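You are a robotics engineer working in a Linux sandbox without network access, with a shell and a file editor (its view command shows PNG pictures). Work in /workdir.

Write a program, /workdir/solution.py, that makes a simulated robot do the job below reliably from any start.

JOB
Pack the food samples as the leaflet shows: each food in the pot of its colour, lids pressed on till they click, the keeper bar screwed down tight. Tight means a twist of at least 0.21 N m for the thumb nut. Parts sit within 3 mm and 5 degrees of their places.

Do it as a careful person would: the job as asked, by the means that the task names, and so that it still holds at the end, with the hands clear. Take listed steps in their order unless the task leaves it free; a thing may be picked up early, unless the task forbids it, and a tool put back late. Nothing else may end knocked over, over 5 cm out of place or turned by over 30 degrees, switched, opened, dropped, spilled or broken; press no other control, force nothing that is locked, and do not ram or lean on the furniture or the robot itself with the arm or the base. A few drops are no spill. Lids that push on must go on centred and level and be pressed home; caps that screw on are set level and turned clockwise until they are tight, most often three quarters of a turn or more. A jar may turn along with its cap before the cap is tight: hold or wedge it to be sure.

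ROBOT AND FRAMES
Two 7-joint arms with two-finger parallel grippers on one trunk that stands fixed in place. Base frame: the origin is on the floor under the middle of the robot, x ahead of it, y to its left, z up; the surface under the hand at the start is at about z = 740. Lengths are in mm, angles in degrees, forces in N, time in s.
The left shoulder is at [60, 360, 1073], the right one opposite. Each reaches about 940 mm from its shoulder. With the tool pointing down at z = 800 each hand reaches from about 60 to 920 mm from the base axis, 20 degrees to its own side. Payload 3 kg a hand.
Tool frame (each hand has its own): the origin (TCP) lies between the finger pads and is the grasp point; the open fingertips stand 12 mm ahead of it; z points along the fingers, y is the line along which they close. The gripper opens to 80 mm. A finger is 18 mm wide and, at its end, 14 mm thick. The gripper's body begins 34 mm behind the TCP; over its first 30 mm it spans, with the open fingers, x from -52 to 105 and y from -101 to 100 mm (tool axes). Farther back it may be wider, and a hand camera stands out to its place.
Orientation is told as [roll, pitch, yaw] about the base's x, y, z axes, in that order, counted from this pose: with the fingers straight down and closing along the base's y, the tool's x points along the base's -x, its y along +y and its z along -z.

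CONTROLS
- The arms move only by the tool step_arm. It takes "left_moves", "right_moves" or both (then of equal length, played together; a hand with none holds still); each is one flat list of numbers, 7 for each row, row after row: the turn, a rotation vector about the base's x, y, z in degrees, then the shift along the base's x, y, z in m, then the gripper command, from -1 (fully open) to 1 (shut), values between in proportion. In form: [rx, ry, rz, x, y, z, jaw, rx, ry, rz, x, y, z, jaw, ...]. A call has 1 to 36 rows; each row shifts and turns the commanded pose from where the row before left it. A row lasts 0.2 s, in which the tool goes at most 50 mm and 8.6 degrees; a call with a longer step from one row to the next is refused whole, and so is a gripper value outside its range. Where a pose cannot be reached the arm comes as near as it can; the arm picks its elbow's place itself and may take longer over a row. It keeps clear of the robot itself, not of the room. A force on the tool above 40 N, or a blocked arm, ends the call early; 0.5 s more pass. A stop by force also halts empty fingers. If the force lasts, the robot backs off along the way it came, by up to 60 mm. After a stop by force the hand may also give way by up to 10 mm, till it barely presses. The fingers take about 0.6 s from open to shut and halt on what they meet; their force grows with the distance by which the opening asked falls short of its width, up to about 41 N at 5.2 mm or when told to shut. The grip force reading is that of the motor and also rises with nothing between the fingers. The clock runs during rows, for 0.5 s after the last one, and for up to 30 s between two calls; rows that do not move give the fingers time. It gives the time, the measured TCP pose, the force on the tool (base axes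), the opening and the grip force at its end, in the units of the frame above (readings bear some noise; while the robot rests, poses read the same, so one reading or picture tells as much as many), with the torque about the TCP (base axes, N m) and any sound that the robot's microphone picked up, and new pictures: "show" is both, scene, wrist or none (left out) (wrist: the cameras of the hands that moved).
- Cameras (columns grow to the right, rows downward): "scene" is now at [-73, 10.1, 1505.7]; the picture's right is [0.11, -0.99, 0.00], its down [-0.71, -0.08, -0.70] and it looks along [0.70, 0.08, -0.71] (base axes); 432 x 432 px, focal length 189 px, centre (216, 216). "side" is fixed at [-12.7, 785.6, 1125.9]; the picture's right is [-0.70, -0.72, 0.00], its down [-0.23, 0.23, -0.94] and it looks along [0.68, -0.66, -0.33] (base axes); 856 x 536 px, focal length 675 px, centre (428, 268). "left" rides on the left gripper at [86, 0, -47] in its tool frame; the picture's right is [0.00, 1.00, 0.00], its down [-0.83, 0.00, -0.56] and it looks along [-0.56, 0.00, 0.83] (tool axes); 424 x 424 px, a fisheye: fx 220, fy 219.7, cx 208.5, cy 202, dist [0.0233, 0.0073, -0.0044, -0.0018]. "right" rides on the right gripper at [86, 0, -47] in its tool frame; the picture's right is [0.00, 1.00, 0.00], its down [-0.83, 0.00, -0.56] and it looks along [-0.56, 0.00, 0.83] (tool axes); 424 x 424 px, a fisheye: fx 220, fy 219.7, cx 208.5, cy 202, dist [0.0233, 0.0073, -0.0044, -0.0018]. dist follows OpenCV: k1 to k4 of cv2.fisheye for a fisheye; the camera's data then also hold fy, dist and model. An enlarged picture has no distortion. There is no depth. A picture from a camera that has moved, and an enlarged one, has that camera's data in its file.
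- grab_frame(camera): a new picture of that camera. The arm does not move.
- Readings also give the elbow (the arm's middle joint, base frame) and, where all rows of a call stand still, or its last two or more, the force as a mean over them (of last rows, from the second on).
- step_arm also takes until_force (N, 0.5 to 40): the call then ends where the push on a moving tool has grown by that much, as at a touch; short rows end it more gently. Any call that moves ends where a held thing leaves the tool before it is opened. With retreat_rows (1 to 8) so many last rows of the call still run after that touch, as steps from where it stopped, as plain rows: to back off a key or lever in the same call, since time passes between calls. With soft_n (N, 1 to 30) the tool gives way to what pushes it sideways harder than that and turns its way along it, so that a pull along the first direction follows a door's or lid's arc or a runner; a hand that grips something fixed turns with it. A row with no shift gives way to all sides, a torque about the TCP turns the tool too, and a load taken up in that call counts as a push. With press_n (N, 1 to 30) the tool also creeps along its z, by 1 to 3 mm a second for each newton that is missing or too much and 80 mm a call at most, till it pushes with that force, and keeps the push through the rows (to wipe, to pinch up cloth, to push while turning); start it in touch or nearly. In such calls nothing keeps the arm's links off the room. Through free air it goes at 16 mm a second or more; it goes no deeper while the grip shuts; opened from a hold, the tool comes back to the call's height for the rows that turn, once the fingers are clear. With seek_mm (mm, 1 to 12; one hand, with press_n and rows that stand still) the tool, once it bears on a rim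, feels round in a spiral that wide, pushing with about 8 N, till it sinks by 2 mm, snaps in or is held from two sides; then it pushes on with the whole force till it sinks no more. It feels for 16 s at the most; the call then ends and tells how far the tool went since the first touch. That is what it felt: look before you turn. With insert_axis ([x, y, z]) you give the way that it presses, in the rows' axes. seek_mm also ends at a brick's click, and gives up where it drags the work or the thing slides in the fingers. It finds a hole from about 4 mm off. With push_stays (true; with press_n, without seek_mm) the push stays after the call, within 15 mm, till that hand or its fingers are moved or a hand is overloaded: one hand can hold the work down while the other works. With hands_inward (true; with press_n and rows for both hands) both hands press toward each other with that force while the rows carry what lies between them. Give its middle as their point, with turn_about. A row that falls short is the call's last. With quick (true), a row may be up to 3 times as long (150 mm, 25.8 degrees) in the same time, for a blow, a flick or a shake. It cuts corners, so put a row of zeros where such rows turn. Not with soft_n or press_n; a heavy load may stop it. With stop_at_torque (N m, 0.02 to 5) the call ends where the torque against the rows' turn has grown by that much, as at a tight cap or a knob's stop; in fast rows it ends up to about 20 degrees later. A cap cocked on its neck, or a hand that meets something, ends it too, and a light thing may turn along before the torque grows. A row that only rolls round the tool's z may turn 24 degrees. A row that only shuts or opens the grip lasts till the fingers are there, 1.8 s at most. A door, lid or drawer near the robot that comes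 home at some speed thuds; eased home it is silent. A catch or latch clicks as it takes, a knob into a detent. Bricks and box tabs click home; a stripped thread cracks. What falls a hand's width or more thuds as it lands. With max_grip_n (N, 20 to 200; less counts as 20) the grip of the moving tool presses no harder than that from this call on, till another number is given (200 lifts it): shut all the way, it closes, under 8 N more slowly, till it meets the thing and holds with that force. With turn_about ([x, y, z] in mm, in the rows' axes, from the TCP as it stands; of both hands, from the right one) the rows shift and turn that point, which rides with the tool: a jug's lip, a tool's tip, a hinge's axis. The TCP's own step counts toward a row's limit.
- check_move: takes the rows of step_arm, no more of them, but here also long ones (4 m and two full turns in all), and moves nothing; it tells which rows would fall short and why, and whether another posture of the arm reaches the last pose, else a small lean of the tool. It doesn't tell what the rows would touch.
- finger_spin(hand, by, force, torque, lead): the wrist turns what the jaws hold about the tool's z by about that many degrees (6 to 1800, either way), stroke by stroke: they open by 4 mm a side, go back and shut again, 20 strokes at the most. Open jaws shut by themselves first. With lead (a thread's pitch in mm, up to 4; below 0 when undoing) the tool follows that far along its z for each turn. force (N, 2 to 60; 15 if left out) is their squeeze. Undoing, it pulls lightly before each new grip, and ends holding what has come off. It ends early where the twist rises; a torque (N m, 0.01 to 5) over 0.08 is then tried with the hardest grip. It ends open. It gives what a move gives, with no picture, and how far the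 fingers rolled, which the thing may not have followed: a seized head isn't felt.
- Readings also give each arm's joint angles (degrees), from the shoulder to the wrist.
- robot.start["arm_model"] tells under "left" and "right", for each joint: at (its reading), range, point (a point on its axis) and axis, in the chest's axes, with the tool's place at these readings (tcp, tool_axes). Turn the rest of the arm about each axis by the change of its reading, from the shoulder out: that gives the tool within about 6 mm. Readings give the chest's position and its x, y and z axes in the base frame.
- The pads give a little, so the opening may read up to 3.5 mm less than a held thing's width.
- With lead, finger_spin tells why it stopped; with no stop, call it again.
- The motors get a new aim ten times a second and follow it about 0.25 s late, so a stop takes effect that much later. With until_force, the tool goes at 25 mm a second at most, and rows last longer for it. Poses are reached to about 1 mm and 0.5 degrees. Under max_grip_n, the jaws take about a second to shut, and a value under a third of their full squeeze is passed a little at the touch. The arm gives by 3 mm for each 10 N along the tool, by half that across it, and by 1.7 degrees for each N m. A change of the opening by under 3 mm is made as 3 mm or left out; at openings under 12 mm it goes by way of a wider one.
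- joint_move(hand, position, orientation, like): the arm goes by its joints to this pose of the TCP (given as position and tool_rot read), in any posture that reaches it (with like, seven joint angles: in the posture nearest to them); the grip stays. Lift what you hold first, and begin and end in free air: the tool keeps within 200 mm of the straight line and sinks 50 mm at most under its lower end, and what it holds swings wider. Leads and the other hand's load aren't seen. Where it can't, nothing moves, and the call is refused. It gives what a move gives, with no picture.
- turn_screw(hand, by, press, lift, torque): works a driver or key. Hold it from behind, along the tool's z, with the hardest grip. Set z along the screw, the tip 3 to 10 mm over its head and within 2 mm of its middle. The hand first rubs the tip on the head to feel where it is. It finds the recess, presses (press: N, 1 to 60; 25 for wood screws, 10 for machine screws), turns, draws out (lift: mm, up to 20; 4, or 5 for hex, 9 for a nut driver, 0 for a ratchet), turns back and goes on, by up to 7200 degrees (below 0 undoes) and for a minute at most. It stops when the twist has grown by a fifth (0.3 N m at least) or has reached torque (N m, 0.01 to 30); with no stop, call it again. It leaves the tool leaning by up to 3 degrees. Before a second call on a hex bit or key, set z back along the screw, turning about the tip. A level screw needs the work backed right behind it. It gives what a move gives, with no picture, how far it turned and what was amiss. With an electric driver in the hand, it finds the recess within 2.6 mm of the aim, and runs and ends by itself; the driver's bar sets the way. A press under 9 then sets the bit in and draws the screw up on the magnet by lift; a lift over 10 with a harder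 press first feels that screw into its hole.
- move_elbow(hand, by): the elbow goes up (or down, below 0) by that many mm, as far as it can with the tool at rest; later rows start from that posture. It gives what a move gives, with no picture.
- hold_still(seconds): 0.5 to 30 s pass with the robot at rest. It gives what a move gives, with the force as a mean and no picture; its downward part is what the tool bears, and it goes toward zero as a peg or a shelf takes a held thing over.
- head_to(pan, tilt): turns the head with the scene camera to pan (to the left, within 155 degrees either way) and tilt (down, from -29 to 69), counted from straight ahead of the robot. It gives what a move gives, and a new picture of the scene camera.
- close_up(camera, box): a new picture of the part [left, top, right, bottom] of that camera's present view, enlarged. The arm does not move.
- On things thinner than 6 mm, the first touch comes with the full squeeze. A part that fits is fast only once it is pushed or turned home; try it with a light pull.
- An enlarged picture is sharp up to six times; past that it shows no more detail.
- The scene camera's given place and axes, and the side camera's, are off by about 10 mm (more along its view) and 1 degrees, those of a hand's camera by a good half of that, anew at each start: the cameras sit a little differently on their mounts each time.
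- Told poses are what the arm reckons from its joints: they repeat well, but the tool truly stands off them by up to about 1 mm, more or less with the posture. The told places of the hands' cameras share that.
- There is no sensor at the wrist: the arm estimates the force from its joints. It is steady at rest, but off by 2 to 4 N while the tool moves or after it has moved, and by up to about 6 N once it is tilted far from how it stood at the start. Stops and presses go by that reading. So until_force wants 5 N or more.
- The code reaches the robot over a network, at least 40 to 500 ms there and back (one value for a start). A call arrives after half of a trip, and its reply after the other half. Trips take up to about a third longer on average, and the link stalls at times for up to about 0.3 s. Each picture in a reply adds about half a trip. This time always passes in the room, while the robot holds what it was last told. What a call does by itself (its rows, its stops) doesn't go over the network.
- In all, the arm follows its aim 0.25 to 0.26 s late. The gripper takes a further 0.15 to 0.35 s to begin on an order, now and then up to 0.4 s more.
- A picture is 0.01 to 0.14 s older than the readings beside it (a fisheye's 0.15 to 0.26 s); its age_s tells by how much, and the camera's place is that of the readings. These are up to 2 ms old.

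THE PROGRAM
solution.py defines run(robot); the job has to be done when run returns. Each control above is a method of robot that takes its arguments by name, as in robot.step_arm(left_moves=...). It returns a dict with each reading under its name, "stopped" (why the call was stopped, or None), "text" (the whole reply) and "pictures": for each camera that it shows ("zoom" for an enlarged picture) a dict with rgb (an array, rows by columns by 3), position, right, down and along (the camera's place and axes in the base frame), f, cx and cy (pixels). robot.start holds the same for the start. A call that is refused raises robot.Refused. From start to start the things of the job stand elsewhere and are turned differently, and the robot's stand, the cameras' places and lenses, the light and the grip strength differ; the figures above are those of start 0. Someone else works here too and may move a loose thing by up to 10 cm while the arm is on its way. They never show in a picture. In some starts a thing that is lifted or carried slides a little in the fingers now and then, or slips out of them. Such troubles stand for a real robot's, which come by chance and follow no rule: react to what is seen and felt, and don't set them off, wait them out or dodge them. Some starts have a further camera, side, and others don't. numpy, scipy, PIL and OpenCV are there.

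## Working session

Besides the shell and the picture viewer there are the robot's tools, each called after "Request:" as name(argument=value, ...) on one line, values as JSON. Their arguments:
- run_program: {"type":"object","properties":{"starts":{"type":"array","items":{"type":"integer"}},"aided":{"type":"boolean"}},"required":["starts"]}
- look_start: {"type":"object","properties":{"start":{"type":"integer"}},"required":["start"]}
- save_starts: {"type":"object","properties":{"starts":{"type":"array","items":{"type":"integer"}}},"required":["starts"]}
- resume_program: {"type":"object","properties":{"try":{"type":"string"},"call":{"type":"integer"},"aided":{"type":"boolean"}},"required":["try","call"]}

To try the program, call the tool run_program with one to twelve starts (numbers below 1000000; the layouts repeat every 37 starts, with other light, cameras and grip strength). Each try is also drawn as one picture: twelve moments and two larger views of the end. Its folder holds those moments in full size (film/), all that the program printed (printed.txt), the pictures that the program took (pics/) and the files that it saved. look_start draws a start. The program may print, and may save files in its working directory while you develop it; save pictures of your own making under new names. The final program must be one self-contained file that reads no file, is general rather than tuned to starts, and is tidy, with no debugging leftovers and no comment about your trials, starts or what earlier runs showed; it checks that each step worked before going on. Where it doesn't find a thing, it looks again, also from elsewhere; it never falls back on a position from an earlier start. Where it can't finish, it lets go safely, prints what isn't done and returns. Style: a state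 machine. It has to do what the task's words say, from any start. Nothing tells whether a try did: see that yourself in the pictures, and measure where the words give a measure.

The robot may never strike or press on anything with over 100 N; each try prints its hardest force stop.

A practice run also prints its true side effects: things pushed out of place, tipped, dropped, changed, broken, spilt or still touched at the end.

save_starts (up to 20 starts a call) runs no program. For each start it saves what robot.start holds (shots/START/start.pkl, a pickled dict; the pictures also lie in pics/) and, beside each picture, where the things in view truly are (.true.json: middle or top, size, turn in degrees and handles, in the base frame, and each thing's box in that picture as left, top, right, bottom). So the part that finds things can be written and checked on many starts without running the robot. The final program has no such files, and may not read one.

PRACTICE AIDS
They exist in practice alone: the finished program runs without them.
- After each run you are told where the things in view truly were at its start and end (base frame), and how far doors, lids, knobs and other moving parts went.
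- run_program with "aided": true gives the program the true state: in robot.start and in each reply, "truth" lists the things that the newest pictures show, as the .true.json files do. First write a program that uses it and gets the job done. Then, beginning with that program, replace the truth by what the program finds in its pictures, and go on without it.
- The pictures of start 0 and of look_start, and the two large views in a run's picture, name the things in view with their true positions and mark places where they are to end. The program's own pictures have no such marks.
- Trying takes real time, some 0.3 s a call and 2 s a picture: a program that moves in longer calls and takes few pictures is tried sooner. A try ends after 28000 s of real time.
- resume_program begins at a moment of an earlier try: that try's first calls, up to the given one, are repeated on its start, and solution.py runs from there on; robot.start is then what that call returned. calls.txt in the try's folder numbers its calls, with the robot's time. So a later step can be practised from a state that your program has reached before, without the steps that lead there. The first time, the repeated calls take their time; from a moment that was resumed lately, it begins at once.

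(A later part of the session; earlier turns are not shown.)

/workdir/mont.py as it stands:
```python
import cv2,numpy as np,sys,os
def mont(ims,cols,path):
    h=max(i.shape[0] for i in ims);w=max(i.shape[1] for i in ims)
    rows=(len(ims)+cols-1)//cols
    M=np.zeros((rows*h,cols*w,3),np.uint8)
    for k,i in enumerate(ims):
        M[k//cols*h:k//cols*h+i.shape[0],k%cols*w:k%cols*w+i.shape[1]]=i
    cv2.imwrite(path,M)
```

View /workdir/v.png

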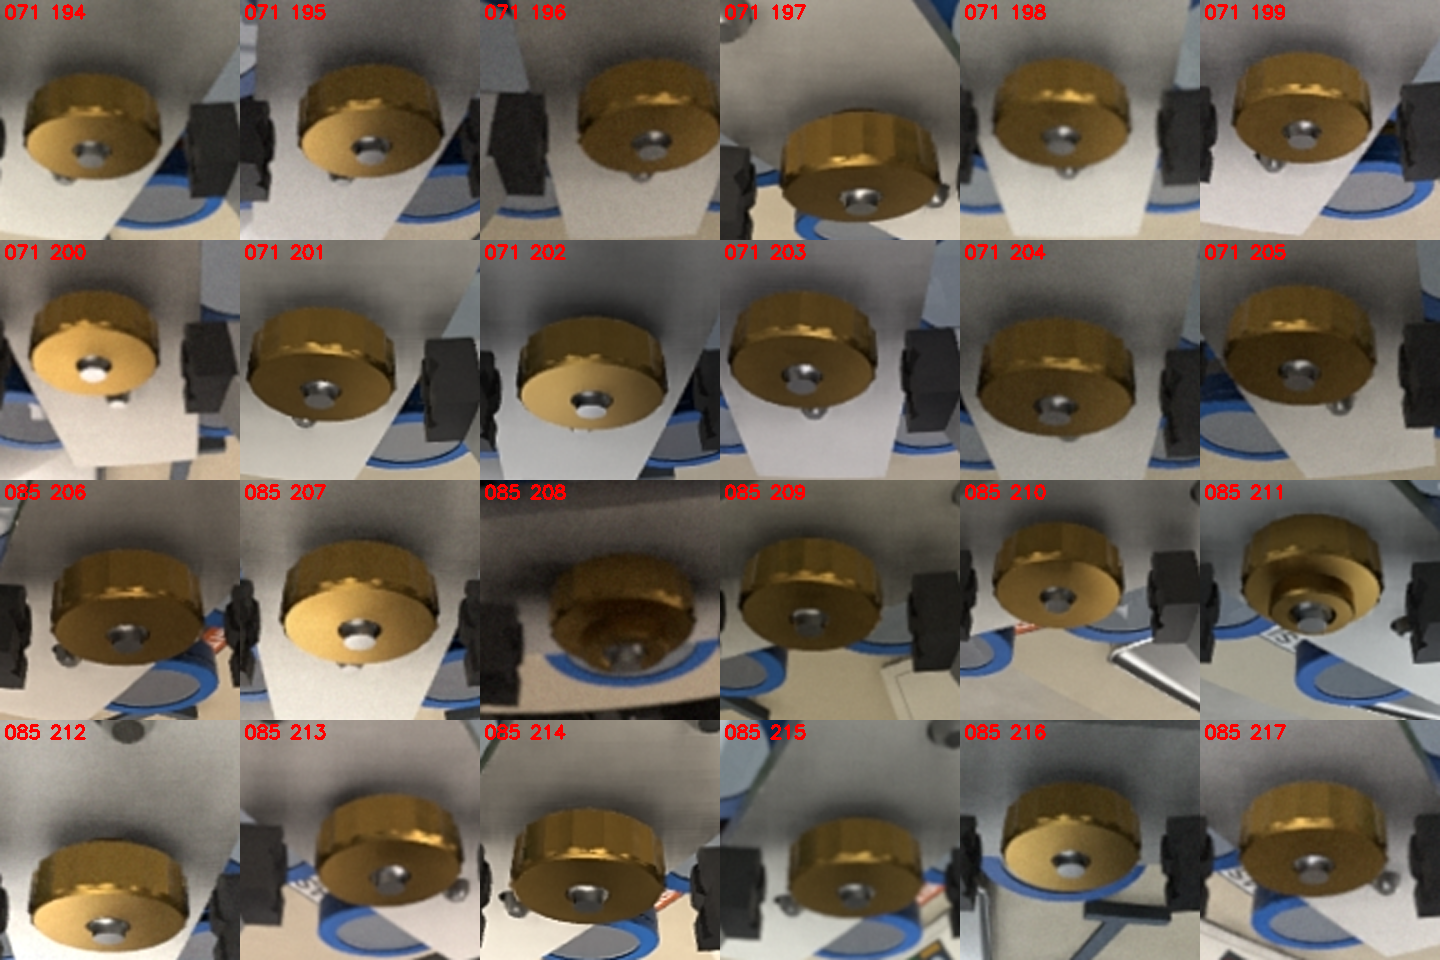

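```bash
cd /workdir && cat src/f_plan.py
```

```text
# ---------------------------------------------------------------- planning

# tips: height of the fingertips over the part's foot; spare: how much wider than the part the jaws open
Grip = namedtuple("Grip", "tips spare force")
GRIPS = {"pot": Grip(29.5, 16, 25), "food": Grip(9.5, 17, None), "lid": Grip(2.5, 14, 200),
         "bar": Grip(3.0, 16, 200), "nut": Grip(6.5, 14, 30)}
LEANS = (0, 6, -6, 12, -12, 18, -18, 24, -24, 30, 36, 42)
RIGHTING_LEANS = (0, -12, 12, -21, 24, -27, -30, -36, 36, 48, 54, 57, 60)
SKEWS = (0, 12, -12, 24, -24, 32, -32)          # of the jaws, for a far bar or a part that is hemmed in
CANTS = (21, 27, 30)                            # for taking a pot by its wall
WALL_OPENING = 54.0
HOVER = 100.0           # the camera looks from this far behind a grasp
CARRY_FOOT = TABLE + STUD_TOP + 16
RELEASE_SPARE = 8.0
RELAY_COST = 12.0
FULL_STRETCH = 11.0     # how much nearer to its limits an arm goes for a part that it can get in no other way
DETOURS = ((0, 0), (0, 50), (70, 0), (70, 50), (-80, 0), (-80, 50), (150, 0), (150, 60), (-160, 50),
           (250, 60), (250, 150))       # by how much a way is drawn in toward the shoulder, and raised

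Stance = namedtuple("Stance", "cost pose")
Plan = namedtuple("Plan", "cost arm pick place stop")    # stop: where it is set down on the way, or None


def clearance(pose, gap, cloud, load=None):
    """Distance between the cloud and the hand, with what it carries: (part, its frame in the tool's)."""
    frame = pose.frame
    near = cloud[(np.abs(cloud[:, :2] - pose.p[:2]) < 230).all(1) & (cloud[:, 2] > pose.p[2] - 90)]
    boxes = np.array(BODY_BOXES + finger_boxes(gap), float)
    body = boxes[:len(BODY_BOXES)] * frame.axes[2]
    least = min(pose.p[2] + body.min(1).sum(1).min() - TABLE - 4, 50.0)
    pairs = [(frame.into(near), boxes)]
    if load:
        hull = load[0].shape.hull
        pairs.append(((frame @ load[1]).into(near), np.array([[hull.min(0), hull.max(0)]])))
    for points, bounds in pairs if len(near) else ():
        outside = np.maximum(np.maximum(bounds[:, 0] - points[:, None], points[:, None] - bounds[:, 1]), 0)
        least = min(least, np.sqrt((outside * outside).sum(2).min()))
    return float(least)


def grasp_pose(part, frame, yaw, lean, cant=0.0):
    """The pose in which the jaws take the part, as it stands at this frame."""
    if cant:                                # the far finger dips behind the near wall of a pot
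        pose, side = Pose(frame.p + 45 * UP, yaw, lean, cant), np.sign(cant)
        return replace(pose, p=pose.frame.out([0, side * (2.5 - WALL_OPENING / 2), 8 - FINGERTIP])
                       - side * 19.5 * turn(yaw)[:, 1])
    tilt, tips = np.radians(lean), GRIPS[part.kind].tips
    if part.slanting:
        tips = max(part.height / 2 - 3, tips)
    elif part.upset and part.pitch < 180:   # by its round side, or else by its faces
        tips = part.height / 2 - 8 if abs(wrap(yaw - frame.yaw, 180)) < 45 else part.height - 14
    height = tips + FINGERTIP * np.cos(tilt) + 9 * abs(np.sin(tilt))
    return Pose(frame.p + height * UP + 7 * np.sin(tilt) * turn(yaw)[:, 0], yaw, lean)


def level_pose(held, place, yaw):
    """The pose in which a part, held like this in the tool frame, stands level at the place."""
    lean = float(np.degrees(np.arctan2(held.axes[0, 2], -held.axes[2, 2])))
    return Pose(place - Pose(np.zeros(3), yaw, lean).frame.out(held.p), yaw, lean)


def grip_width(part, frame, yaw):
    skew = turn(yaw - frame.yaw)
    if part.kind == "bar":
        return (2 * part.radius + 14 * abs(skew[1, 0])) / abs(skew[0, 0])
    return float(np.ptp(part.shape.hull @ skew[:, 1]))


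def grip_opening(part, frame, pose):
    return WALL_OPENING if pose.cant else min(grip_width(part, frame, pose.yaw) + GRIPS[part.kind].spare, 80.0)


def turned_over(part, held, lean):
    """A held round part's pitch, and its frame in the tool's, once the tool has this lean."""
    tool = Pose(np.zeros(3), 0, lean).frame
    middle, axis = (tool @ held).out(part.shape.middle), (tool @ held).axes @ part.shape.axis
    pitch = int(round(np.degrees(np.arctan2(np.hypot(axis[0], axis[1]), axis[2]))))
    frame = Frame.at(*(middle - tipped(part.form, pitch).middle), np.degrees(np.arctan2(axis[1], axis[0])))
    return pitch, tool.inverse() @ frame


class Planner:
    """Chooses arms, grasps and ways."""

    def __init__(self, bench, arms):
        self.bench, self.arms = bench, arms
        self.failed = []        # (arm, pose) in which the present step has gone wrong

    def rate(self, arm, pose, gap, cloud, lean_cost, spare=0.0):
        """The cost of working in this pose; None if it is out of reach or too tight."""
        ways = [pose.backed(HOVER), pose.raised(60)]
        if not all(arm.reaches(p, spare) for p in [pose] + ways):
            return None
        room = min(clearance(p, gap, cloud) for p in [pose, pose.backed(15), pose.backed(40)] + ways)
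        if room < (1.5 if spare else 2.5):
            return None
        failures = sum(other is arm and apart(old.p, pose.p) < 30 and abs(old.yaw - pose.yaw) < 25
                       and abs(old.lean - pose.lean) < 9 for other, old in self.failed)
        return (lean_cost * abs(pose.lean) + 30 * max(1 - room / 12, 0) ** 2 + 0.01 * abs(arm.roll(pose))
                + 15 * failures)

    def picks(self, arm, part, frame, lean, cloud, skews=(0,), spare=0.0):
        """The ways to take the part with this lean.  With spare, the arm may go nearer to its limits."""
        one_way = part.kind == "bar" or part.slanting and part.kind != "pot"
        period = 180 if one_way else 90 if part.shape.period else 15
        stances = []
        for yaw in (yaw for skew in skews for yaw in arm.yaws(frame.p, frame.yaw + skew, period)):
            pose, width = grasp_pose(part, frame, yaw, lean), grip_width(part, frame, yaw)
            cost = self.rate(arm, pose, grip_opening(part, frame, pose), cloud, 0.3, spare)
            if cost is not None:
                askew = (2.0 if part.kind == "bar" else 0.6) * abs(width - 2 * part.radius)
                stances.append(Stance(cost + askew, pose))
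        return stances

    def wall_picks(self, arm, pot, cloud):
        """The last resort for a pot that stands too far off, or too near the leaflet, to get the jaws round it."""
        stances = []
        for side, swing, cant in product((1, -1), spread(48, 6), CANTS):
            pose = grasp_pose(pot, pot.frame, arm.bearing(pot.frame.p) + swing - 90 * side, 0, side * cant)
            cost = self.rate(arm, pose, WALL_OPENING, cloud, 0, FULL_STRETCH)
            if cost is not None:
                stances.append(Stance(cost + 50 + 0.1 * (cant + abs(swing)), pose))
        return stances

    def places(self, arm, part, seat, lean, cloud):
        """The ways to put the part on its seat with this lean."""
        stances = []
        for yaw in arm.yaws(seat.p, seat.yaw, 180 if part.kind == "bar" else 10):
            pose = grasp_pose(part, seat, yaw, lean)
            if part.kind == "nut" and (lean or abs(arm.roll(pose) - arm.roll_range.mean()) > 50):
                continue
            cost = self.rate(arm, pose, 2 * part.radius + RELEASE_SPARE, cloud, 0.4 if part.kind == "food" else 1.0)
            if cost is not None:
                stances.append(Stance(cost, pose))
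        return stances

    @staticmethod
    def pair(arm, part, frame, seat, picks, places):
        """The best plan out of these picks and places."""
        def cost(pick, place):
            swing = place.pose.yaw - pick.pose.yaw
            askew = part.shape.period and abs(wrap(frame.yaw + swing - seat.yaw, part.shape.period)) > 1
            return pick.cost + place.cost + 0.01 * (abs(swing) + abs(pick.pose.yaw - arm.pose.yaw)) + 5 * askew

        plans = [Plan(cost(pick, place), arm, pick.pose, place.pose, None) for pick in picks for place in places]
        return min(plans, key=lambda plan: plan.cost, default=None)

    def direct(self, part, frame, seat, cloud, places):
        best = None
        for (arm, lean), stances in places.items():
            if best is None or min(stance.cost for stance in stances) + 0.3 * abs(lean) < best.cost:
                plan = self.pair(arm, part, frame, seat, self.picks(arm, part, frame, lean, cloud), stances)
                if plan and (best is None or plan.cost < best.cost):
                    best = plan
        return best

    def free_spots(self, part, cloud):
        """Empty places to set the part down on, the near and roomy ones first.  Food stays on its tray."""
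        bench = self.bench
        if part.kind == "food" and bench.tray:
            spots = [(spot, np.inf) for spot in bench.tray.out(lattice(spread(84, 21), spread(44, 22), [TRAY_FLOOR]))]
            cloud = cloud[cloud[:, 2] > TABLE + TRAY_SIZE[2] + 1]
        else:
            spots = bench.spots
        yaws = part.frame.yaw + np.arange(0, 180, 45 if part.kind == "bar" else 180)
        (wanted, weight), rated = (110, 10) if part.pitch else (40, 4), []
        for frame, margin in ((Frame.at(*spot, yaw), margin) for spot, margin in spots for yaw in yaws):
            gaps = np.maximum(np.abs(frame.into(cloud)) - part.shape.size / 2, 0)
            room = min(np.hypot(gaps[:, 0], gaps[:, 1]).min(), margin - 10)
            if room > 20:
                rated.append((apart(frame.p, part.frame.p) - weight * min(room, wanted), frame))
        return [frame for _, frame in sorted(rated, key=lambda entry: entry[0])]

    def relay(self, part, seat, cloud, places, limit=np.inf, spare=0.0):
        """A plan that first takes the part to a spot from which it can be seated well."""
        skews = SKEWS if part.kind == "bar" else (0,) if part.shape.period else (0, 3, 6, 9, 12)
        picks = {(arm, lean): self.picks(arm, part, part.frame, lean, cloud, skews, spare)
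                 for lean in LEANS for arm in self.arms}
        for arm in self.arms if spare and part.kind == "pot" else ():
            picks[arm, 0] += self.wall_picks(arm, part, cloud)
        picks = {key: sorted(stances, key=lambda stance: stance.cost)[:4] for key, stances in picks.items() if stances}
        order = sorted(picks, key=lambda key: picks[key][0].cost)[:4]
        easiest = min(stance.cost for stances in places.values() for stance in stances)
        good = {key: stances for key, stances in places.items() if min(s.cost for s in stances) < easiest + 3}
        best, found = None, 0
        for stop in self.free_spots(part, cloud) if order else ():
            onward = self.direct(part, stop, seat, cloud, good)
            for arm, lean in order if onward else ():
                landings = self.picks(arm, part, stop, lean, cloud)
                plan = self.pair(arm, part, part.frame, stop, picks[arm, lean], landings)
                cost = plan.cost - 0.3 * abs(lean) + onward.cost + RELAY_COST if plan else np.inf
                found += bool(plan)
                if cost < (best.cost if best else limit):
                    best = plan._replace(cost=cost, stop=stop)
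            if found > 24:
                break
        return best

    def put_down(self, arm, part, held, yaw, spots, cloud):
        """The pose and the spot for setting down a part that is held like this; None if there are none."""
        def cost(pose):
            mouth = (pose.frame @ held).yaw - arm.bearing(pose.p) - 180     # a lying pot is to face the arm
            rating = self.rate(arm, pose, 2 * part.radius + 2 * RELEASE_SPARE, cloud, 0)
            return np.inf if rating is None else (rating + 0.01 * abs(pose.yaw - yaw)
                                                  + 0.05 * abs(wrap(mouth)) * (part.pitch > 45))

        for spot in spots:
            first = spot.yaw - (level_pose(held, spot.p, 0).frame @ held).yaw
            pose = min((level_pose(held, spot.p, yaw) for yaw in
                        arm.yaws(spot.p, first, 180 if part.kind == "bar" else 30)), key=cost)
            if cost(pose) < 10:
                return pose, spot
        return None

    def righting(self, part):
        """A plan that takes an upset part to a free spot, turned toward upright as far as the room allows."""
        cloud, options = self.bench.obstacles(part), []
        for arm, lean in product(self.arms, RIGHTING_LEANS):
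            picks = self.picks(arm, part, part.frame, lean, cloud, *((SKEWS, 1.0) if part.slanting else ()))
            for pick in sorted(picks, key=lambda pick: pick.cost)[:4]:
                for last_lean in RIGHTING_LEANS:
                    pitch, held = turned_over(part, pick.pose.frame.inverse() @ part.frame, last_lean)
                    tilt = wrap(pitch, 90)      # what is left for it to fall by when it is let go
                    on_edge = part.kind == "lid" and pitch - tilt == 90
                    if abs(tilt) < (7 if on_edge else 34) and pitch - tilt < part.pitch + 45:
                        cost = pick.cost + 0.3 * abs(last_lean) + pitch - tilt + abs(tilt)
                        options.append((cost, arm, pick.pose, replace(part, pitch=pitch), held))
        spots = self.free_spots(part, cloud)[:40:2]
        for cost, arm, pick, turned, held in sorted(options, key=lambda option: option[0])[:30]:
            landing = self.put_down(arm, turned, held, pick.yaw, spots, cloud)
            if landing:
                return Plan(cost, arm, pick, *landing)
        return None

    def plan(self, part, seat, beneath):
        """How to bring the part to its seat, or at least nearer to it.  beneath: what it is put on."""
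        if part.upset:
            return self.righting(part)
        cloud, above = self.bench.obstacles(part), self.bench.obstacles(part, *beneath)
        places = {(arm, lean): self.places(arm, part, seat, lean, above) for lean in LEANS for arm in self.arms}
        places = {key: stances for key, stances in places.items() if stances}
        if not places:
            return None
        best = self.direct(part, part.frame, seat, cloud, places)
        easiest = min(stance.cost for stances in places.values() for stance in stances)
        if best is None or best.cost > easiest + RELAY_COST + 4:
            best = self.relay(part, seat, cloud, places, best.cost if best else np.inf) or best
        return best or self.relay(part, seat, cloud, places, spare=FULL_STRETCH)

    def follow(self, plan, part):
        """The plan with its grasp set on the part's newest frame; None if that grasp will not do."""
        yaw = plan.pick.yaw
        if part.shape.period:
            skews = SKEWS if part.kind == "bar" or part.slanting else (0,)
            yaw += min((wrap(part.frame.yaw + skew - yaw, 90) for skew in skews), key=abs)
        pose = grasp_pose(part, part.frame, yaw, plan.pick.lean, plan.pick.cant)
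        rating = self.rate(plan.arm, pose, grip_opening(part, part.frame, pose), self.bench.obstacles(part),
                           0, FULL_STRETCH + 2)
        if rating is None or apart(pose.p, plan.pick.p) > 15:
            return None
        return plan._replace(pick=pose)

    def delivery(self, plan, part, held, place, beneath):
        """The yaw at which the part, held like this, is best put on the place; None if none will do."""
        cloud, planned = self.bench.obstacles(part, *beneath), plan.place.yaw
        if part.kind == "bar":
            askew = place.yaw - (level_pose(held, place.p, planned).frame @ held).yaw
            yaws = plan.arm.yaws(place.p, planned + askew, 180)
        else:
            yaws = plan.arm.yaws(place.p, planned, 10)
        return next((yaw for yaw in sorted(yaws, key=lambda yaw: abs(yaw - planned)) if self.rate(
            plan.arm, level_pose(held, place.p, yaw), plan.arm.gap + RELEASE_SPARE, cloud, 0, 3) is not None), None)

    def lay_by(self, plan, part, held):
        """The plan changed to putting the held part down on a free spot; None if none is in reach."""
        cloud = self.bench.obstacles(part)
        landing = self.put_down(plan.arm, part, held, plan.arm.pose.yaw, self.free_spots(part, cloud), cloud)
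        return landing and Plan(plan.cost, plan.arm, plan.pick, *landing)

    def pressing(self, lid):
        """A plan whose pose sets the shut fingertips on the middle of a seated lid; None if there is none."""
        cloud = self.bench.obstacles(*self.bench.lids, *self.bench.pots.values())
        top, plans = lid.frame.p + (lid.height + 1) * UP, []
        for arm, lean in product(self.arms, LEANS[:8]):
            for yaw in arm.yaws(top, 0, 15):
                pose = Pose(top, yaw, lean).backed(FINGERTIP).raised(9 * abs(np.sin(np.radians(lean))))
                cost = self.rate(arm, pose, 0, cloud, 1.0)
                if cost is not None:
                    plans.append(Plan(cost + 0.01 * apart(arm.pose.p, top), arm, pose, pose, None))
        return min(plans, key=lambda plan: plan.cost, default=None)

    def vantage(self, arm, point, height, swing=0.0, lean=0.0):
        """A pose that high over the point from which the arm's camera sees it; None if there is none."""
        bearing, tilt, cloud = arm.bearing(point), np.radians(lean), self.bench.obstacles()
        camera = Pose(np.zeros(3), 0, lean).frame.out(CAMERA)
        ahead = -camera[0] - (height + camera[2]) * np.tan(np.radians(22) - tilt)
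        for back in (*range(0, 240, 20), -20, -40, -60):
            pose = Pose(point + height * UP + ahead * turn(bearing + swing)[:, 0] - back * turn(bearing)[:, 0],
                        bearing + swing, lean)
            if arm.reaches(pose) and clearance(pose, 80, cloud) > 25:
                return pose
        return None

    def route(self, arm, goal, load=None):
        """Poses by way of which the arm gets to the goal through free air."""
        cloud = self.bench.obstacles(*(load[:1] if load else ()))
        gap = max(arm.gap, arm.opening)
        needed = min(14.0, *(clearance(pose, gap, cloud, load) - 1 for pose in (arm.pose, goal)))
        spare = 5 if arm.reaches(arm.pose, 5) and arm.reaches(goal, 5) else 16

        for share, (back, rise) in product((1.0, 0.5), DETOURS):     # share: of the lean that is kept on the way
            ways = [arm.drawn_in(replace(end, lean=share * end.lean), back).raised(rise)
                    for end in (arm.pose, goal) if back or rise] + [goal]
            poses = [pose for a, b in zip([arm.pose] + ways, ways) for pose in a.steps_to(b, 20, 8)]
            if all(arm.reaches(pose, spare) for pose in poses) and all(
                    clearance(pose, gap, cloud, load) > max(needed, 0.5) for pose in poses):
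                return ways
        return None
```

```bash
cd /workdir && cat src/e_bench.py
```

```text
# ---------------------------------------------------------------- what lies on the table

LEAFLET_WIDTH, LEAFLET_HEIGHT, LEAFLET_LEAN = 420.0, 297.0, 31.0
TRAY_SIZE = (238.0, 158.0, 11.0)


def leaflet_point(up, across):
    """A point of the leaflet's face, in the frame of the middle of its lower edge."""
    lean = np.radians(LEAFLET_LEAN)
    return np.stack([up * np.sin(lean), across, 5.5 + up * np.cos(lean)], -1)


LEAFLET = Shape(leaflet_point(*lattice([0, LEAFLET_HEIGHT], [-LEAFLET_WIDTH / 2, LEAFLET_WIDTH / 2]).T),
                NO_EDGES, np.zeros((0, 3)), 360)


class Map:
    """A level grid over a part of the table."""

    def __init__(self, xs, ys, step):
        self.xs, self.ys, self.step = np.arange(*xs, step), np.arange(*ys, step), step

    def points(self, z):
        return lattice(self.xs, self.ys, [z]).reshape(len(self.xs), len(self.ys), 3)

    def sample(self, view, z, farthest=720):
        points = self.points(z)
        rgb, seen = view.colours(points)
        return rgb, seen & (np.linalg.norm(points - view.eye.p, axis=2) < farthest)

    def mean(self, layer, radius, region, yaw=0.0):
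        """At each place, the layer's mean over region(x, y), turned by yaw."""
        offsets = spread(radius, self.step)
        x, y, _ = (lattice(offsets, offsets, [0]) @ turn(yaw)).T
        kernel = region(x, y).reshape(len(offsets), -1).astype(np.float32)
        return cv2.filter2D(layer.astype(np.float32), -1, kernel / kernel.sum(),
                            borderType=cv2.BORDER_CONSTANT)

    def peaks(self, response, count, least, spacing):
        response = response.copy()
        for _ in range(count):
            i, j = np.unravel_index(response.argmax(), response.shape)
            if response[i, j] < least:
                return
            yield self.xs[i], self.ys[j], float(response[i, j])
            cv2.circle(response, (int(j), int(i)), int(spacing / self.step), -1.0, -1)

    def rectangles(self, inside, around, length, width, yaws, count=1, least=0.0):
        """Places (score, x, y, yaw) of a rectangle that is `inside` within and `around` outside."""
        def depth(x, y):
            return np.maximum(np.abs(x) - length / 2, np.abs(y) - width / 2)

        radius, found = np.hypot(length, width) / 2 + 30, []
        for yaw in yaws:
            response = (self.mean(inside, radius, lambda x, y: (depth(x, y) < 0) & (depth(x, y) > -45), yaw)
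                        + self.mean(around, radius, lambda x, y: np.abs(depth(x, y) - 12) < 9, yaw)) / 2
            found += [(score, x, y, yaw) for x, y, score in self.peaks(response, count, least, 80)]
        best = []
        for place in sorted(found, reverse=True):
            if all(apart(place[1:], other[1:]) > 60 for other in best):
                best.append(place)
        return best[:count]


WORK_AREA = Map((250, 1250), (-650, 850), 4.0)
TABLE_MIDDLE = Map((520, 820), (-400, 600), 10.0)


def table_colour(views):
    """The commonest colour in the middle of the table."""
    pixels = np.vstack([rgb[seen] for rgb, seen in (TABLE_MIDDLE.sample(v, TABLE, 600) for v in views)])
    colour = np.percentile(pixels, 60, axis=0)
    for margin in (0.2, 0.12, 0.1):
        colour = np.median(pixels[np.abs(pixels / colour - 1).max(1) < margin], 0)
    return colour


def bare_table(views):
    """Where any of these views shows the bare table, and where none of them does."""
    bare = covered = False
    for view in views:
        rgb, seen = WORK_AREA.sample(view, TABLE + 3)
        bare = bare | (seen & tinted(rgb, "table") & (rgb[..., 0] < 1.14 * TABLE_COLOUR[0]))
        covered = covered | seen
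    return bare, covered & ~bare


def label_match(view, carrier):
    """What share of the labels shows in the colours of the wells, were the carrier to lie like this."""
    hits = []
    for colour, (x, y) in WELLS.items():
        rgb, seen = view.colours(carrier.out(lattice(x + spread(28, 7), np.sign(y) * np.array([79, 84, 89]),
                                                     [CARRIER_TOP])))
        hits += list(tinted(rgb, colour) & seen)
    return np.mean(hits)


def fit_empty_carrier(view, guess, reach):
    """For a camera that is not calibrated yet: the height and tilt are left free as well."""
    frame = search(view, CARRIER, guess, reach, (-3, 0, 3), spread(18, 6), 2.0)
    return refine(view, CARRIER, frame, (10, 10, 10, 1, 1, 3), (4, 2.5, 1.5, 1.5))


def find_carrier(views):
    """The carrier's frame, from views that may be taken from afar; None if they do not show it."""
    best, found = 0.2, None
    for view in views:
        rgb, seen = WORK_AREA.sample(view, TABLE + CARRIER_TOP, 560)
        slate = seen & tinted(rgb, "slate")
        for _, x, y, yaw in WORK_AREA.rectangles(slate, seen & ~slate, 250, 170, range(0, 180, 6), 1, 0.6):
            fit = fit_empty_carrier(view, Frame.at(x, y, TABLE, yaw), 20)
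            for frame in (fit.frame, fit.frame @ Frame.at(0, 0, 0, 180)):
                score = fit.support * label_match(view, frame)
                if score > best:
                    best, found = score, Frame.at(*frame.p[:2], TABLE, frame.yaw)
    return found


def find_leaflet(views, bare, covered):
    """The frame of the middle of the leaflet's lower edge, x pointing away from its face."""
    def plate(x, y):
        return (x > 0) & (x < 130) & (np.abs(y) < LEAFLET_WIDTH / 2)

    def margin(x, y):
        return (x > -25) & (x < 100) & (np.abs(y) < LEAFLET_WIDTH / 2 + 30) & ~plate(x, y)

    places = []
    for yaw in spread(36, 3):
        response = WORK_AREA.mean(covered, 270, plate, yaw) + WORK_AREA.mean(bare, 270, margin, yaw)
        places += [(score, x, y, yaw) for x, y, score in WORK_AREA.peaks(response, 1, 1.35, 0)]
    if not places:
        return None
    _, x, y, yaw = max(places)
    shifts, best = lattice(spread(18, 2), spread(18, 2), [0]), []
    for frame in (Frame.at(x, y, TABLE, yaw + angle) for angle in spread(3, 1)):
        score = sum(view.edge_score(*edges_of(view, LEAFLET, frame)[1:], shifts, 1.0)[0] for view in views)
        best.append((score.max(), frame.moved(shifts[score.argmax()])))
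    return max(best, key=lambda entry: entry[0])[1]


def within(frame, points, length, width):
    local = frame.into(points)
    return (np.abs(local[..., 0]) < length / 2) & (np.abs(local[..., 1]) < width / 2)


def solid(shape):
    """Points over a part's sides and top, to test the hand's clearance against."""
    length, width, height = shape.size[0], shape.size[1], shape.hull[:, 2].max()
    if shape is BAR:
        return shape.hull
    if shape.pitch == 90:
        return np.vstack([shape.hull, shape.hull * [0, 1, 1]])
    radius = max(length, width) / 2 * (1.25 if shape.period == 90 else 1.0)
    height += 1.8 * (shape is POT)
    levels = np.arange(height, 2, -13)
    return np.vstack([ring(radius, z, int(radius)) for z in levels] + [ring(radius / 2, height, 8)])


def seen_through(view, points, mouth, radius):
    """Which of these points show through a level, round mouth above them."""
    crossing = points + (view.eye.p - points) * ((mouth[2] - points[:, 2:]) / (view.eye.p[2] - points[:, 2:]))
    return np.linalg.norm(crossing - mouth, axis=1) < radius


def hollowness(view, end):
    """How much darker a pot's end is within its rim: 0 for its base, 1 for its mouth."""
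    (inside, _), (rim, _) = view.colours(end.out(POT.skin * [1, 1, 0])), view.colours(end.out(ring(23.1, 0)))
    return float(np.clip(2.5 * (np.median(rim.max(1)) / max(np.median(inside, 0).max(), 1.0) - 1.15), 0, 1))


@dataclass(eq=False)
class Part:
    name: str
    kind: str                   # pot, food, lid, bar or nut
    form: Shape                 # as it stands upright
    colour: str
    frame: Frame = None         # None while it is not known where it is
    pitch: int = 0              # how far it is tipped over
    seen_from: float = np.inf   # distance of the camera that gave the frame
    seated: bool = False
    strayed: bool = False       # it has been out of sight, and may have fallen

    @property
    def shape(self):
        return tipped(self.form, self.pitch)

    @property
    def tints(self):
        if self.kind == "pot" and self.pitch % 90:
            return [self.colour, f"rim {self.colour}", f"inside {self.colour}"]
        hollow = self.shape is POT or self.kind == "lid" and self.pitch
        return [f"inside {self.colour}" if hollow else self.colour]

    @property
    def postures(self):
        """The ways in which it may come to rest after a fall."""
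        count = {"pot": 3, "lid": 3, "food": 1 if self.form.period else 2}.get(self.kind, 1)
        return [replace(self, pitch=pitch) for pitch in (0, 90, 180)[:count]]

    @property
    def upset(self):
        """Whether it has to be set upright before it can be used."""
        return self.kind != "food" and self.pitch != 0

    @property
    def slanting(self):
        """Whether it leans on something."""
        return 0 < self.pitch < 180 and abs(self.pitch - 90) > 20

    @property
    def radius(self):
        return self.shape.size[1] / 2

    @property
    def height(self):
        return self.shape.hull[:, 2].max()

    @property
    def roughness(self):
        """By how many pixels its outline may miss that of its shape."""
        return 1.3 if self.kind == "food" else 0.8

    def track(self, view, guess, reach, turns=(0.0,)):
        """Fit it near the guess by its edges alone."""
        pixel = np.linalg.norm(guess.p + self.height * UP - view.eye.p) / view.focal[0]
        shape, agree = self.shape, self.roughness * max(1.0, 0.7 / pixel)
        fit = refine(view, shape, search(view, shape, guess, reach, turns), (5, 5, 0, 0, 0, 8 * bool(shape.period)),
                     agree=agree)
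        if shape is BAR and self.strayed and not self.seated and 0.2 < fit.support < 0.8:
            for slope in spread(24, 6):         # it may have fallen with one end on something
                rough = Frame.at(*guess.p, fit.frame.yaw, slope)
                rough = search(view, BAR, rough, reach + 4, (-2, 0, 2), (-6, 0, 6), blur=1.5)
                askew = refine(view, BAR, rough, (5, 5, 4, 5, 5, 8), (4, 2.5, 1.5), agree)
                if askew.support > max(fit.support + 0.05, 0.75) and askew.frame.p[2] > TABLE + 3:
                    fit = askew
        return fit

    def track_in_hand(self, view, held, enough):
        """Fit it in the tool frame, near where it was held: it may have slid or swung between the pads."""
        best = None
        for x, z, pitch in sorted(lattice([0, -4, 4], [0, 3, 6, 9], [0, -7, 7]), key=lambda v: np.abs(v).sum()):
            fit = refine(view, self.shape, view.tool @ Frame.at(x, 0, z, 0, pitch) @ held,
                         (3, 0.3, 3, 0, 3, 0), agree=1.2)
            best = fit if best is None or fit.support > best.support else best
            if best.support >= enough:
                break
        return best._replace(frame=view.tool.inverse() @ best.frame)


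Sighting = namedtuple("Sighting", "score name pitch frame distance")
Reading = namedtuple("Reading", "score pitch frame")


class Bench:
    """Where everything is, as far as the cameras have shown."""

    def __init__(self, shoulders):
        self.shoulders = shoulders
        self.carrier = self.leaflet = self.tray = self.stand = None
        self.spots = []         # places on the table top, each with how far it is known to reach round them
        self.pots = {c: Part(f"{c} pot", "pot", POT, c) for c in WELLS}
        self.foods = {c: Part(name, "food", shape, "rice" if c == "white" else c)
                      for c, (name, shape) in FOODS.items()}
        self.lids = [Part("lid", "lid", LID, "blue") for _ in WELLS]
        self.bar = Part("keeper bar", "bar", BAR, "white")
        self.nut = Part("thumb nut", "nut", NUT, "brass")
        self.parts = [*self.pots.values(), *self.foods.values(), *self.lids, self.bar, self.nut]

    def find_furniture(self, views):
        self.leaflet = find_leaflet(views, *bare_table(views)) or self.leaflet
        self.find_tray(views)

    def find_tray(self, views):
        bare, covered = bare_table(views)
        points = WORK_AREA.points(TABLE)
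        other = within(self.carrier, points, *CARRIER_SIZE)
        if self.leaflet:
            other |= within(self.leaflet @ Frame.at(250, 0, 0), points, 500, LEAFLET_WIDTH + 60)
        for _, x, y, yaw in WORK_AREA.rectangles(covered & ~other, bare, *TRAY_SIZE[:2], range(0, 180, 3), 1, 0.75):
            self.tray = Frame.at(x, y, TABLE, yaw)

    def loaded_carrier(self, view, frame):
        """The carrier's shape, with the edges of it and of its load that show were it at this frame."""
        eye, covered, marks = frame.into(view.eye.p), np.zeros_like(view.clear), []

        def uncovered(edges):
            return edges[view.read(covered, view.project(frame.out(edges[:, :3])), cv2.INTER_NEAREST) == 0]

        load = [(part, self.carrier.inverse() @ part.frame) for part in self.parts
                if part.seated and part.kind != "food"]
        for part, seat in sorted(load, key=lambda entry: (-round(entry[1].p[2]), apart(entry[1].p, eye))):
            edges = part.shape.marks if part.kind == "pot" else part.shape.edges(seat.into(eye))
            marks.append(uncovered(np.hstack([seat.out(edges[:, :3]), edges[:, 3:] @ seat.axes.T])))
            view.paint(covered, (frame @ seat).out(part.shape.hull), 1)
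        return replace(CARRIER, marks=np.vstack(marks + [uncovered(CARRIER.marks)]))

    def fit_carrier(self, view, reach, swing, blur):
        pixel = np.linalg.norm(self.carrier.out([0, 0, POT_RIM]) - view.eye.p) / view.focal[0]
        frame = search(view, self.loaded_carrier(view, self.carrier), self.carrier, reach,
                       spread(swing, blur), blur=blur)
        shape = self.loaded_carrier(view, frame)
        fit = refine(view, shape, search(view, shape, frame, 2 * blur, (-1, 0, 1)),
                     (5, 5, 0, 0, 0, 3), (3, 1.5, 1.5), agree=np.clip(0.8 / pixel, 0.8, 1.3))
        note("carrier", reach, fit.frame.p - self.carrier.p, fit.frame.yaw - self.carrier.yaw, fit.support, fit.count)
        return fit if fit.count > 60 else fit._replace(support=0.0)

    def locate_carrier(self, view):
        """Measure the carrier anew, also if it has been moved; its load goes along.  False if it is not seen."""
        fit = self.fit_carrier(view, 4, 1, 1.5)
        if fit.support < 0.55:
            fit = max(self.fit_carrier(view, 24, 6, 1.5), self.fit_carrier(view, 112, 36, 3.0),
                      key=lambda wider: wider.support)
        if fit.support < 0.55:
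            return False
        for part in self.parts:
            if part.seated:
                part.frame = fit.frame @ (self.carrier.inverse() @ part.frame)
        self.carrier = fit.frame
        return True

    @staticmethod
    def filled(view, pot):
        """Whether something brighter than its wall lies in the pot; None if the view does not tell."""
< truncated lines 325-366 >
    def likeness(view, part, frame):
        """How well the colours in and round the part's outline suit it, from 0 to 1."""
        shape, distance = part.shape, np.linalg.norm(frame.p - view.eye.p)
        rgb, seen = view.colours(frame.out(shape.skin))
        if seen.mean() < 0.4:
            return 0.0
        share, own = tinted(rgb, *part.tints)[seen].mean(), np.median(rgb[seen], 0)
        if shape is POT:
            rim, _ = view.colours(frame.out(ring(23.1, 45)))
            share = max(share, (distance < 260) * tinted(rim, f"rim {part.colour}").mean() * 0.8)
            return share * hollowness(view, frame.moved(45 * UP))
        if part.kind == "pot":
            facing = unit(frame.into(view.eye.p) - shape.middle) @ shape.axis
            end = frame @ Frame.at(*(shape.middle + np.sign(facing) * 22 * shape.axis), 0, part.pitch)
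            wrong = abs((facing > 0) - hollowness(view, end))
            plain = np.clip(2.5 * abs(facing) - 0.5, 0, 1)
            share = min(1.4 * share, 1.0) * (1 - 0.7 * (plain * wrong + (1 - plain) * 0.4))
        if part.kind == "lid" and part.pitch in (0, 180) and distance < 340:
            points = frame.out(ring(18.3, 2.2 if part.pitch else 12.2))
            window, seen = view.colours(points)
            seen &= seen_through(view, points, frame.out([0, 0, 13]), 23.5)
            share *= np.clip(1.1 - 2.5 * (tinted(window, "inside blue") & seen).mean(), 0, 1)
        if part.kind == "nut":
            hole, _ = view.colours(frame.out([[0, 0, 15.0]]))
            share *= 1.0 if hole.max() < 0.85 * own.max() else 0.3
        _, points, _ = edges_of(view, replace(shape, marks=NO_EDGES, under=NO_EDGES), frame)
        rgb, seen = view.colours(points + 6 * unit(points - frame.out(shape.middle)) * [1, 1, 0.5])
        pale = part.tints[0] in ("white", "rice")
        same = np.linalg.norm(rgb - own, axis=1) < 16 if pale else tinted(rgb, *part.tints)
        return share * np.clip(1.25 - 2 * (same & seen).mean(), 0, 1)

    def measure(self, view, part, guess, reach):
        """The part's frame near the guess, and how sure that is, from 0 to 1."""
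        swing, step = {"food": (min(part.shape.period / 2, 90), 9), "bar": (4, 2)}.get(part.kind, (27, 9))
        fit = part.track(view, guess, reach, spread(swing * bool(part.shape.period), step))
        return fit.frame, float(fit.support * self.likeness(view, part, fit.frame))

    def make_out(self, views, part):
        """Settle how a part lies that has been found again: only its true posture suits all the views at once.

        Returns how well that one does.
        """
        views, readings = [view for view in views if view.shows(part.frame.out(part.shape.hull))], []
        for posture in part.postures if views else ():
            shape = posture.shape
            rough, _ = best_backed(views, shape, part.frame, 14, spread(90 * bool(shape.period), 10), blur=1.5)
            for half_turn in (0, 180)[:1 + bool(shape.period)]:
                frame, backing = best_backed(views, shape, rough, 2.5, half_turn + spread(6 * bool(shape.period), 2))
                likeness = np.mean([self.likeness(view, posture, frame) for view in views])
                readings.append((backing ** 2 * likeness * (0.8 if posture.pitch else 1.0), posture.pitch, frame))
        note("make out", part.name, len(views), *[f"{p}:{f.p.round()} y{f.yaw:.0f} {s:.3f}" for s, p, f in readings])
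        score, part.pitch, part.frame = max(readings + [(0.06, 0, None)], key=lambda reading: reading[0])
        return score

    @staticmethod
    def candidates(area, part, mask, seen):
        """Places (x, y, yaws) at which the mask of the part's colour has about its size."""
        if part.kind == "bar":
            return [(x, y, [yaw]) for _, x, y, yaw in
                    area.rectangles(mask, seen & ~mask, 220, 54, range(0, 180, 6), 2, 0.75)]
        rolling = part.upset and part.pitch == 90
        inner, outer = (0, 20) if rolling else {"pot": (0, 20), "lid": (20, 28)}.get(part.kind, (0, 12))
        response = (area.mean(mask, outer, lambda x, y: (np.hypot(x, y) >= inner) & (np.hypot(x, y) < outer))
                    - area.mean(mask, outer + 24, lambda x, y: np.abs(np.hypot(x, y) - outer - 17) < 6) * 0.8)
        yaws = range(0, 360, 45) if rolling else [0]
        return [(x, y, yaws) for x, y, _ in area.peaks(response, 10, 0.3, 2.4 * outer)]

    def sighting(self, view, part, point, yaws, floors):
        """The best fit of the part on the ray through this point of its colour."""
        level = part.height / 2 if part.kind == "food" or part.pitch else part.height
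        ray, fits = point - view.eye.p, []
        for floor in floors:
            x, y, _ = point + ray * (floor + level - point[2]) / ray[2]
            fits += [self.measure(view, part, Frame.at(x, y, floor, yaw), 11) for yaw in yaws]
        frame, score = max(fits, key=lambda fit: fit[1])
        if part.kind == "food":     # most likely it stands upright on its tray
            score *= (1.0 if frame.p[2] == TABLE + TRAY_FLOOR else 0.7) * (0.8 if part.pitch else 1.0)
        return Sighting(score, part.name, part.pitch, frame, np.linalg.norm(frame.p - view.eye.p))

    def sightings(self, view, parts, lost):
        """Every place in this view that looks like one of these parts.  The lost one may have fallen."""
        x, y, z = view.eye.p
        farthest = min(2.2 * (z - TABLE), 560)
        area = Map((x - farthest, x + farthest), (y - farthest, y + farthest), 3.0)
        explained, found = np.zeros_like(view.clear), []
        if self.leaflet:
            view.paint(explained, self.leaflet.out(LEAFLET.hull), 1)
        for part in self.parts:
            if part.seated:
                view.paint(explained, part.frame.out(part.shape.hull), 1)
        sought = list({part.name: part for part in sorted(parts, key=lambda part: part.strayed)}.values())
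        sought += lost.postures[1:] if lost else []
        levels = [("pot", 45), ("lid", 11), ("bar", 20), ("nut", 12), ("food", 17)]
        for kind, level in levels + [("bar", STUD_TOP)] * (lost is self.bar):
            rgb, seen = area.sample(view, TABLE + level, farthest)
            if level < BAR_SEAT:
                seen &= view.read(explained, view.project(area.points(TABLE + level)), cv2.INTER_NEAREST) == 0
            for part in (part for part in sought if part.kind == kind):
                for u, v, yaws in self.candidates(area, part, seen & tinted(rgb, *part.tints), seen):
                    point, missed = np.array([u, v, TABLE + level]), lost and part.name == lost.name
                    if not self.open_to_arms(point) or (
                            not missed and within(self.carrier, point, *np.add(CARRIER_SIZE, part.radius))):
                        continue
                    sighting = self.sighting(view, part, point, yaws, self.floors(part, point))
                    if sighting.score > 0.25:
                        found.append(sighting)
                    if sighting.score > 0.55 and kind != "food":
                        view.paint(explained, sighting.frame.out(part.shape.hull), 1)
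        return found

    def look_alikes(self, part):
        """The parts at known places that could be taken for this one."""
        return [other for other in self.parts
                if other.frame and other is not part and (other.kind == part.kind or other.colour == part.colour)]

    def blobs(self, views, part, spot):
        """Points round the spot that all these views show amid the part's colour, the deepest in it first."""
        heights = np.arange(8, STUD_TOP, 4)
        points = lattice(spread(140, 4), spread(140, 4), heights).reshape(-1, len(heights), 3) + [*spot[:2], TABLE]
        depth = np.zeros(points.shape[:2])
        for view in views:
            mask = tinted(view.smooth, *replace(part, pitch=45).tints) * view.clear
            for other in self.look_alikes(part):
                view.paint(mask, other.frame.out(other.shape.hull), 0)
            outlines, _ = cv2.findContours(cv2.medianBlur(mask, 3), cv2.RETR_EXTERNAL, cv2.CHAIN_APPROX_SIMPLE)
            for outline in outlines:
                cv2.fillConvexPoly(mask, cv2.convexHull(outline), 1)
            depth += np.sqrt(view.read(cv2.distanceTransform(mask, cv2.DIST_L2, 3), view.project(points)))
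        while depth.max() > 4:
            middle = points.reshape(-1, 3)[depth.argmax()]
            depth[np.linalg.norm((points - middle)[..., :2], axis=2) < 35] = 0
            if self.open_to_arms(middle):
                yield middle

    def find_askew(self, views, part, spot, least):
        """Look for a round part at any tilt and height: it may have fallen onto or against something.

        least: the score that a reading has to beat.
        """
        def fit(pitch, middle, yaws, reach, blur):
            shape = tipped(part.form, pitch)
            frame, backing = best_backed(showing, shape, Frame.at(*(middle - shape.middle)), reach,
                                         yaws if shape.period else [0], spread(reach, reach / 3), blur)
            likeness = np.mean([self.likeness(view, replace(part, pitch=pitch), frame) for view in showing])
            taken = any(np.linalg.norm(other.frame.out(other.shape.middle) - frame.out(shape.middle))
                        < part.form.size[2] / 2 for other in self.look_alikes(part))
            return Reading(0.0 if taken else backing ** 2 * likeness, pitch, frame)

        def refined(rough):
            middle = rough.frame.out(tipped(part.form, rough.pitch).middle)
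            return max((fit(pitch, middle, rough.frame.yaw + spread(12, 4), 3, 1.0)
                        for pitch in pitches if abs(pitch - rough.pitch) < 10), key=lambda reading: reading.score)

        pitches = range(0, 91 if part.kind == "nut" else 181, 3)
        for blob in islice(self.blobs(views, part, spot), 3):
            showing = [view for view in views if view.shows(blob + ring(part.radius, 0))]
            if len(showing) > 1:
                rough = sorted((fit(pitch, blob, range(0, 360, 15), 12, 2.0) for pitch in pitches[::5]),
                               key=lambda reading: -reading.score)
                best = max(map(refined, rough[:6]), key=lambda reading: reading.score)
                note("askew", blob, len(showing), best.pitch, best.frame.p, best.frame.yaw, best.score)
                if best.score > least:
                    _, part.pitch, part.frame = best
                    return

    def update(self, views, lost=None):
        """Take up where these views show the loose parts to be."""
        loose, groups = [part for part in self.parts if not part.seated and not part.pitch], []
        for sighting in sorted((s for view in views for s in self.sightings(view, loose, lost)),
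                               key=lambda s: -s.score):
            group = next((g for g in groups if (g[0].name, g[0].pitch) == (sighting.name, sighting.pitch)
                          and apart(g[0].frame.p, sighting.frame.p) < 14), None)
            groups.append([sighting]) if group is None else group.append(sighting)
        ranked = sorted((max(group, key=lambda s: s.score / (1 if s.pitch else s.distance))._replace(
            score=group[0].score + 0.2 * sum(s.score for s in group[1:])) for group in groups), key=lambda s: -s.score)
        if lost:
            note("lost", lost.name, *[f"{s.pitch}:{s.frame.p.round()} y{s.frame.yaw:.0f} {s.score:.2f}" for s in ranked if s.name == lost.name][:5])

        def stays(part):
            return [s for s in ranked if s.name == part.name and apart(s.frame.p, part.frame.p) < 20]

        def gone(part):
            return not stays(part) and any(view.shows(part.frame.out(part.shape.hull)) for view in views)

        def credible(sighting, part):
            if part.frame:
                return sighting.score > 0.6
            if lost and part.name == lost.name:
                return sighting.score > 0.5
            return sighting.score > 0.5 * bool(lost or len(views) == 1) and (
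                part.kind != "food" or sighting.frame.p[2] == TABLE + TRAY_FLOOR)

        unknown = sorted((part for part in loose if part.frame is None), key=lambda part: part is not lost)
        moved = [part for part in loose if part.frame is not None and gone(part)]
        for part in loose:
            if part.frame is not None and stays(part) and stays(part)[0].score > 0.45:
                best = stays(part)[0]
                if best.distance < part.seen_from or apart(best.frame.p, part.frame.p) > 8:
                    part.frame, part.seen_from = best.frame, best.distance
        for sighting in ranked:
            part = next((p for p in moved + unknown if p.name == sighting.name and credible(sighting, p)), None)
            if part and not any(
                    apart(other.frame.p, sighting.frame.p) < 0.8 * (other.radius + part.radius)
                    and sighting.frame.p[2] < TABLE + POT_RIM
                    for other in self.parts if other.frame is not None and other not in moved):
                part.frame, part.pitch, part.seen_from = sighting.frame, sighting.pitch, sighting.distance
                (moved if part in moved else unknown).remove(part)
        untouched = self.bar.frame and not all(lid.seated for lid in self.lids)
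        if untouched and self.bar.frame.p[2] == TABLE + BAR_RESTS:      # the bar hides its stand
            self.stand = self.bar.frame

    def obstacles(self, *without):
        """Points over everything that stands on the table, but for these parts."""
        posts = [lattice([x], [0], np.arange(top, CARRIER_TOP, -6)) + ring(4, 0, 6)[:, None]
                 for x, top in ((-41, PIN_TOP), (0, STUD_TOP), (41, PIN_TOP))]
        clouds = [self.carrier.out(post.reshape(-1, 3)) for post in posts]
        clouds.append(self.carrier.out(lattice(spread(125, 12.5), spread(94, 11.75), [CARRIER_TOP])))
        if self.leaflet:
            face = leaflet_point(*lattice(np.arange(0, LEAFLET_HEIGHT + 25, 13), spread(LEAFLET_WIDTH / 2 + 7, 15.5)).T)
            stand = lattice(np.arange(20, 170, 20), [-LEAFLET_WIDTH / 2 - 7, LEAFLET_WIDTH / 2 + 7], [6])
            clouds.append(self.leaflet.out(np.vstack([face, stand]) - [7, 0, 0]))
        if self.tray:
            rim = lattice(spread(TRAY_SIZE[0] / 2, 11.9), spread(TRAY_SIZE[1] / 2, 11.28), [TRAY_SIZE[2]])
            clouds.append(self.tray.out(rim[(np.abs(rim[:, :2]) > np.array(TRAY_SIZE[:2]) / 2 - 3).any(1)]))
        if self.stand:
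            clouds.append(self.stand.out(np.vstack([lattice([-76, -66, 66, 76], spread(30, 10), [0]),
                                                    lattice(spread(60, 15), [-8, 8], [-8])])))
        clouds += [part.frame.out(solid(part.shape)) for part in self.parts
                   if part.frame is not None and part not in without]
        return np.vstack(clouds)
```

```bash
cd /workdir && ls runs/085_start211/pics | grep png | sort -n | tail -42 | tr '\n' ' '; grep "finger_spin\|hold_still" runs/085_start211/calls.txt | tr '\n' ';'; python3 - <<'E'
import cv2,numpy as np,glob,os
from mont import mont
ims=[]
for n in "586_left 588_left 592_left 600_left 603_left 605_left 609_right 611_right 615_right 619_right 632_right 641_left".split():
    im=cv2.imread(f'runs/085_start208/pics/{n}.png')
    im=cv2.resize(im[40:380,40:380],(380,380),interpolation=cv2.INTER_CUBIC); cv2.putText(im,n,(4,18),0,0.6,(0,0,255),2); ims.append(im)
mont(ims,4,'v.png')
E
```

```text
458_left.png 460_left.png 464_left.png 468_left.png 486_left.png 488_left.png 490_left.png 494_left.png 498_left.png 515_left.png 517_left.png 519_left.png 523_left.png 527_left.png 548_left.png 551_right.png 553_right.png 557_right.png 561_right.png 576_right.png 579_left.png 581_left.png 585_left.png 593_left.png 595_left.png 598_left.png 600_left.png 602_left.png 604_left.png 606_left.png 608_left.png 612_left.png 616_left.png 696_left.png 713_left.png 731_left.png 748_left.png 766_left.png 784_left.png 802_left.png 820_left.png 827_left.png 537 913.7 s hold_still;619 1061.9 s finger_spin;620 1130.7 s finger_spin;621 1196.6 s finger_spin;766 1332.4 s hold_still;
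```

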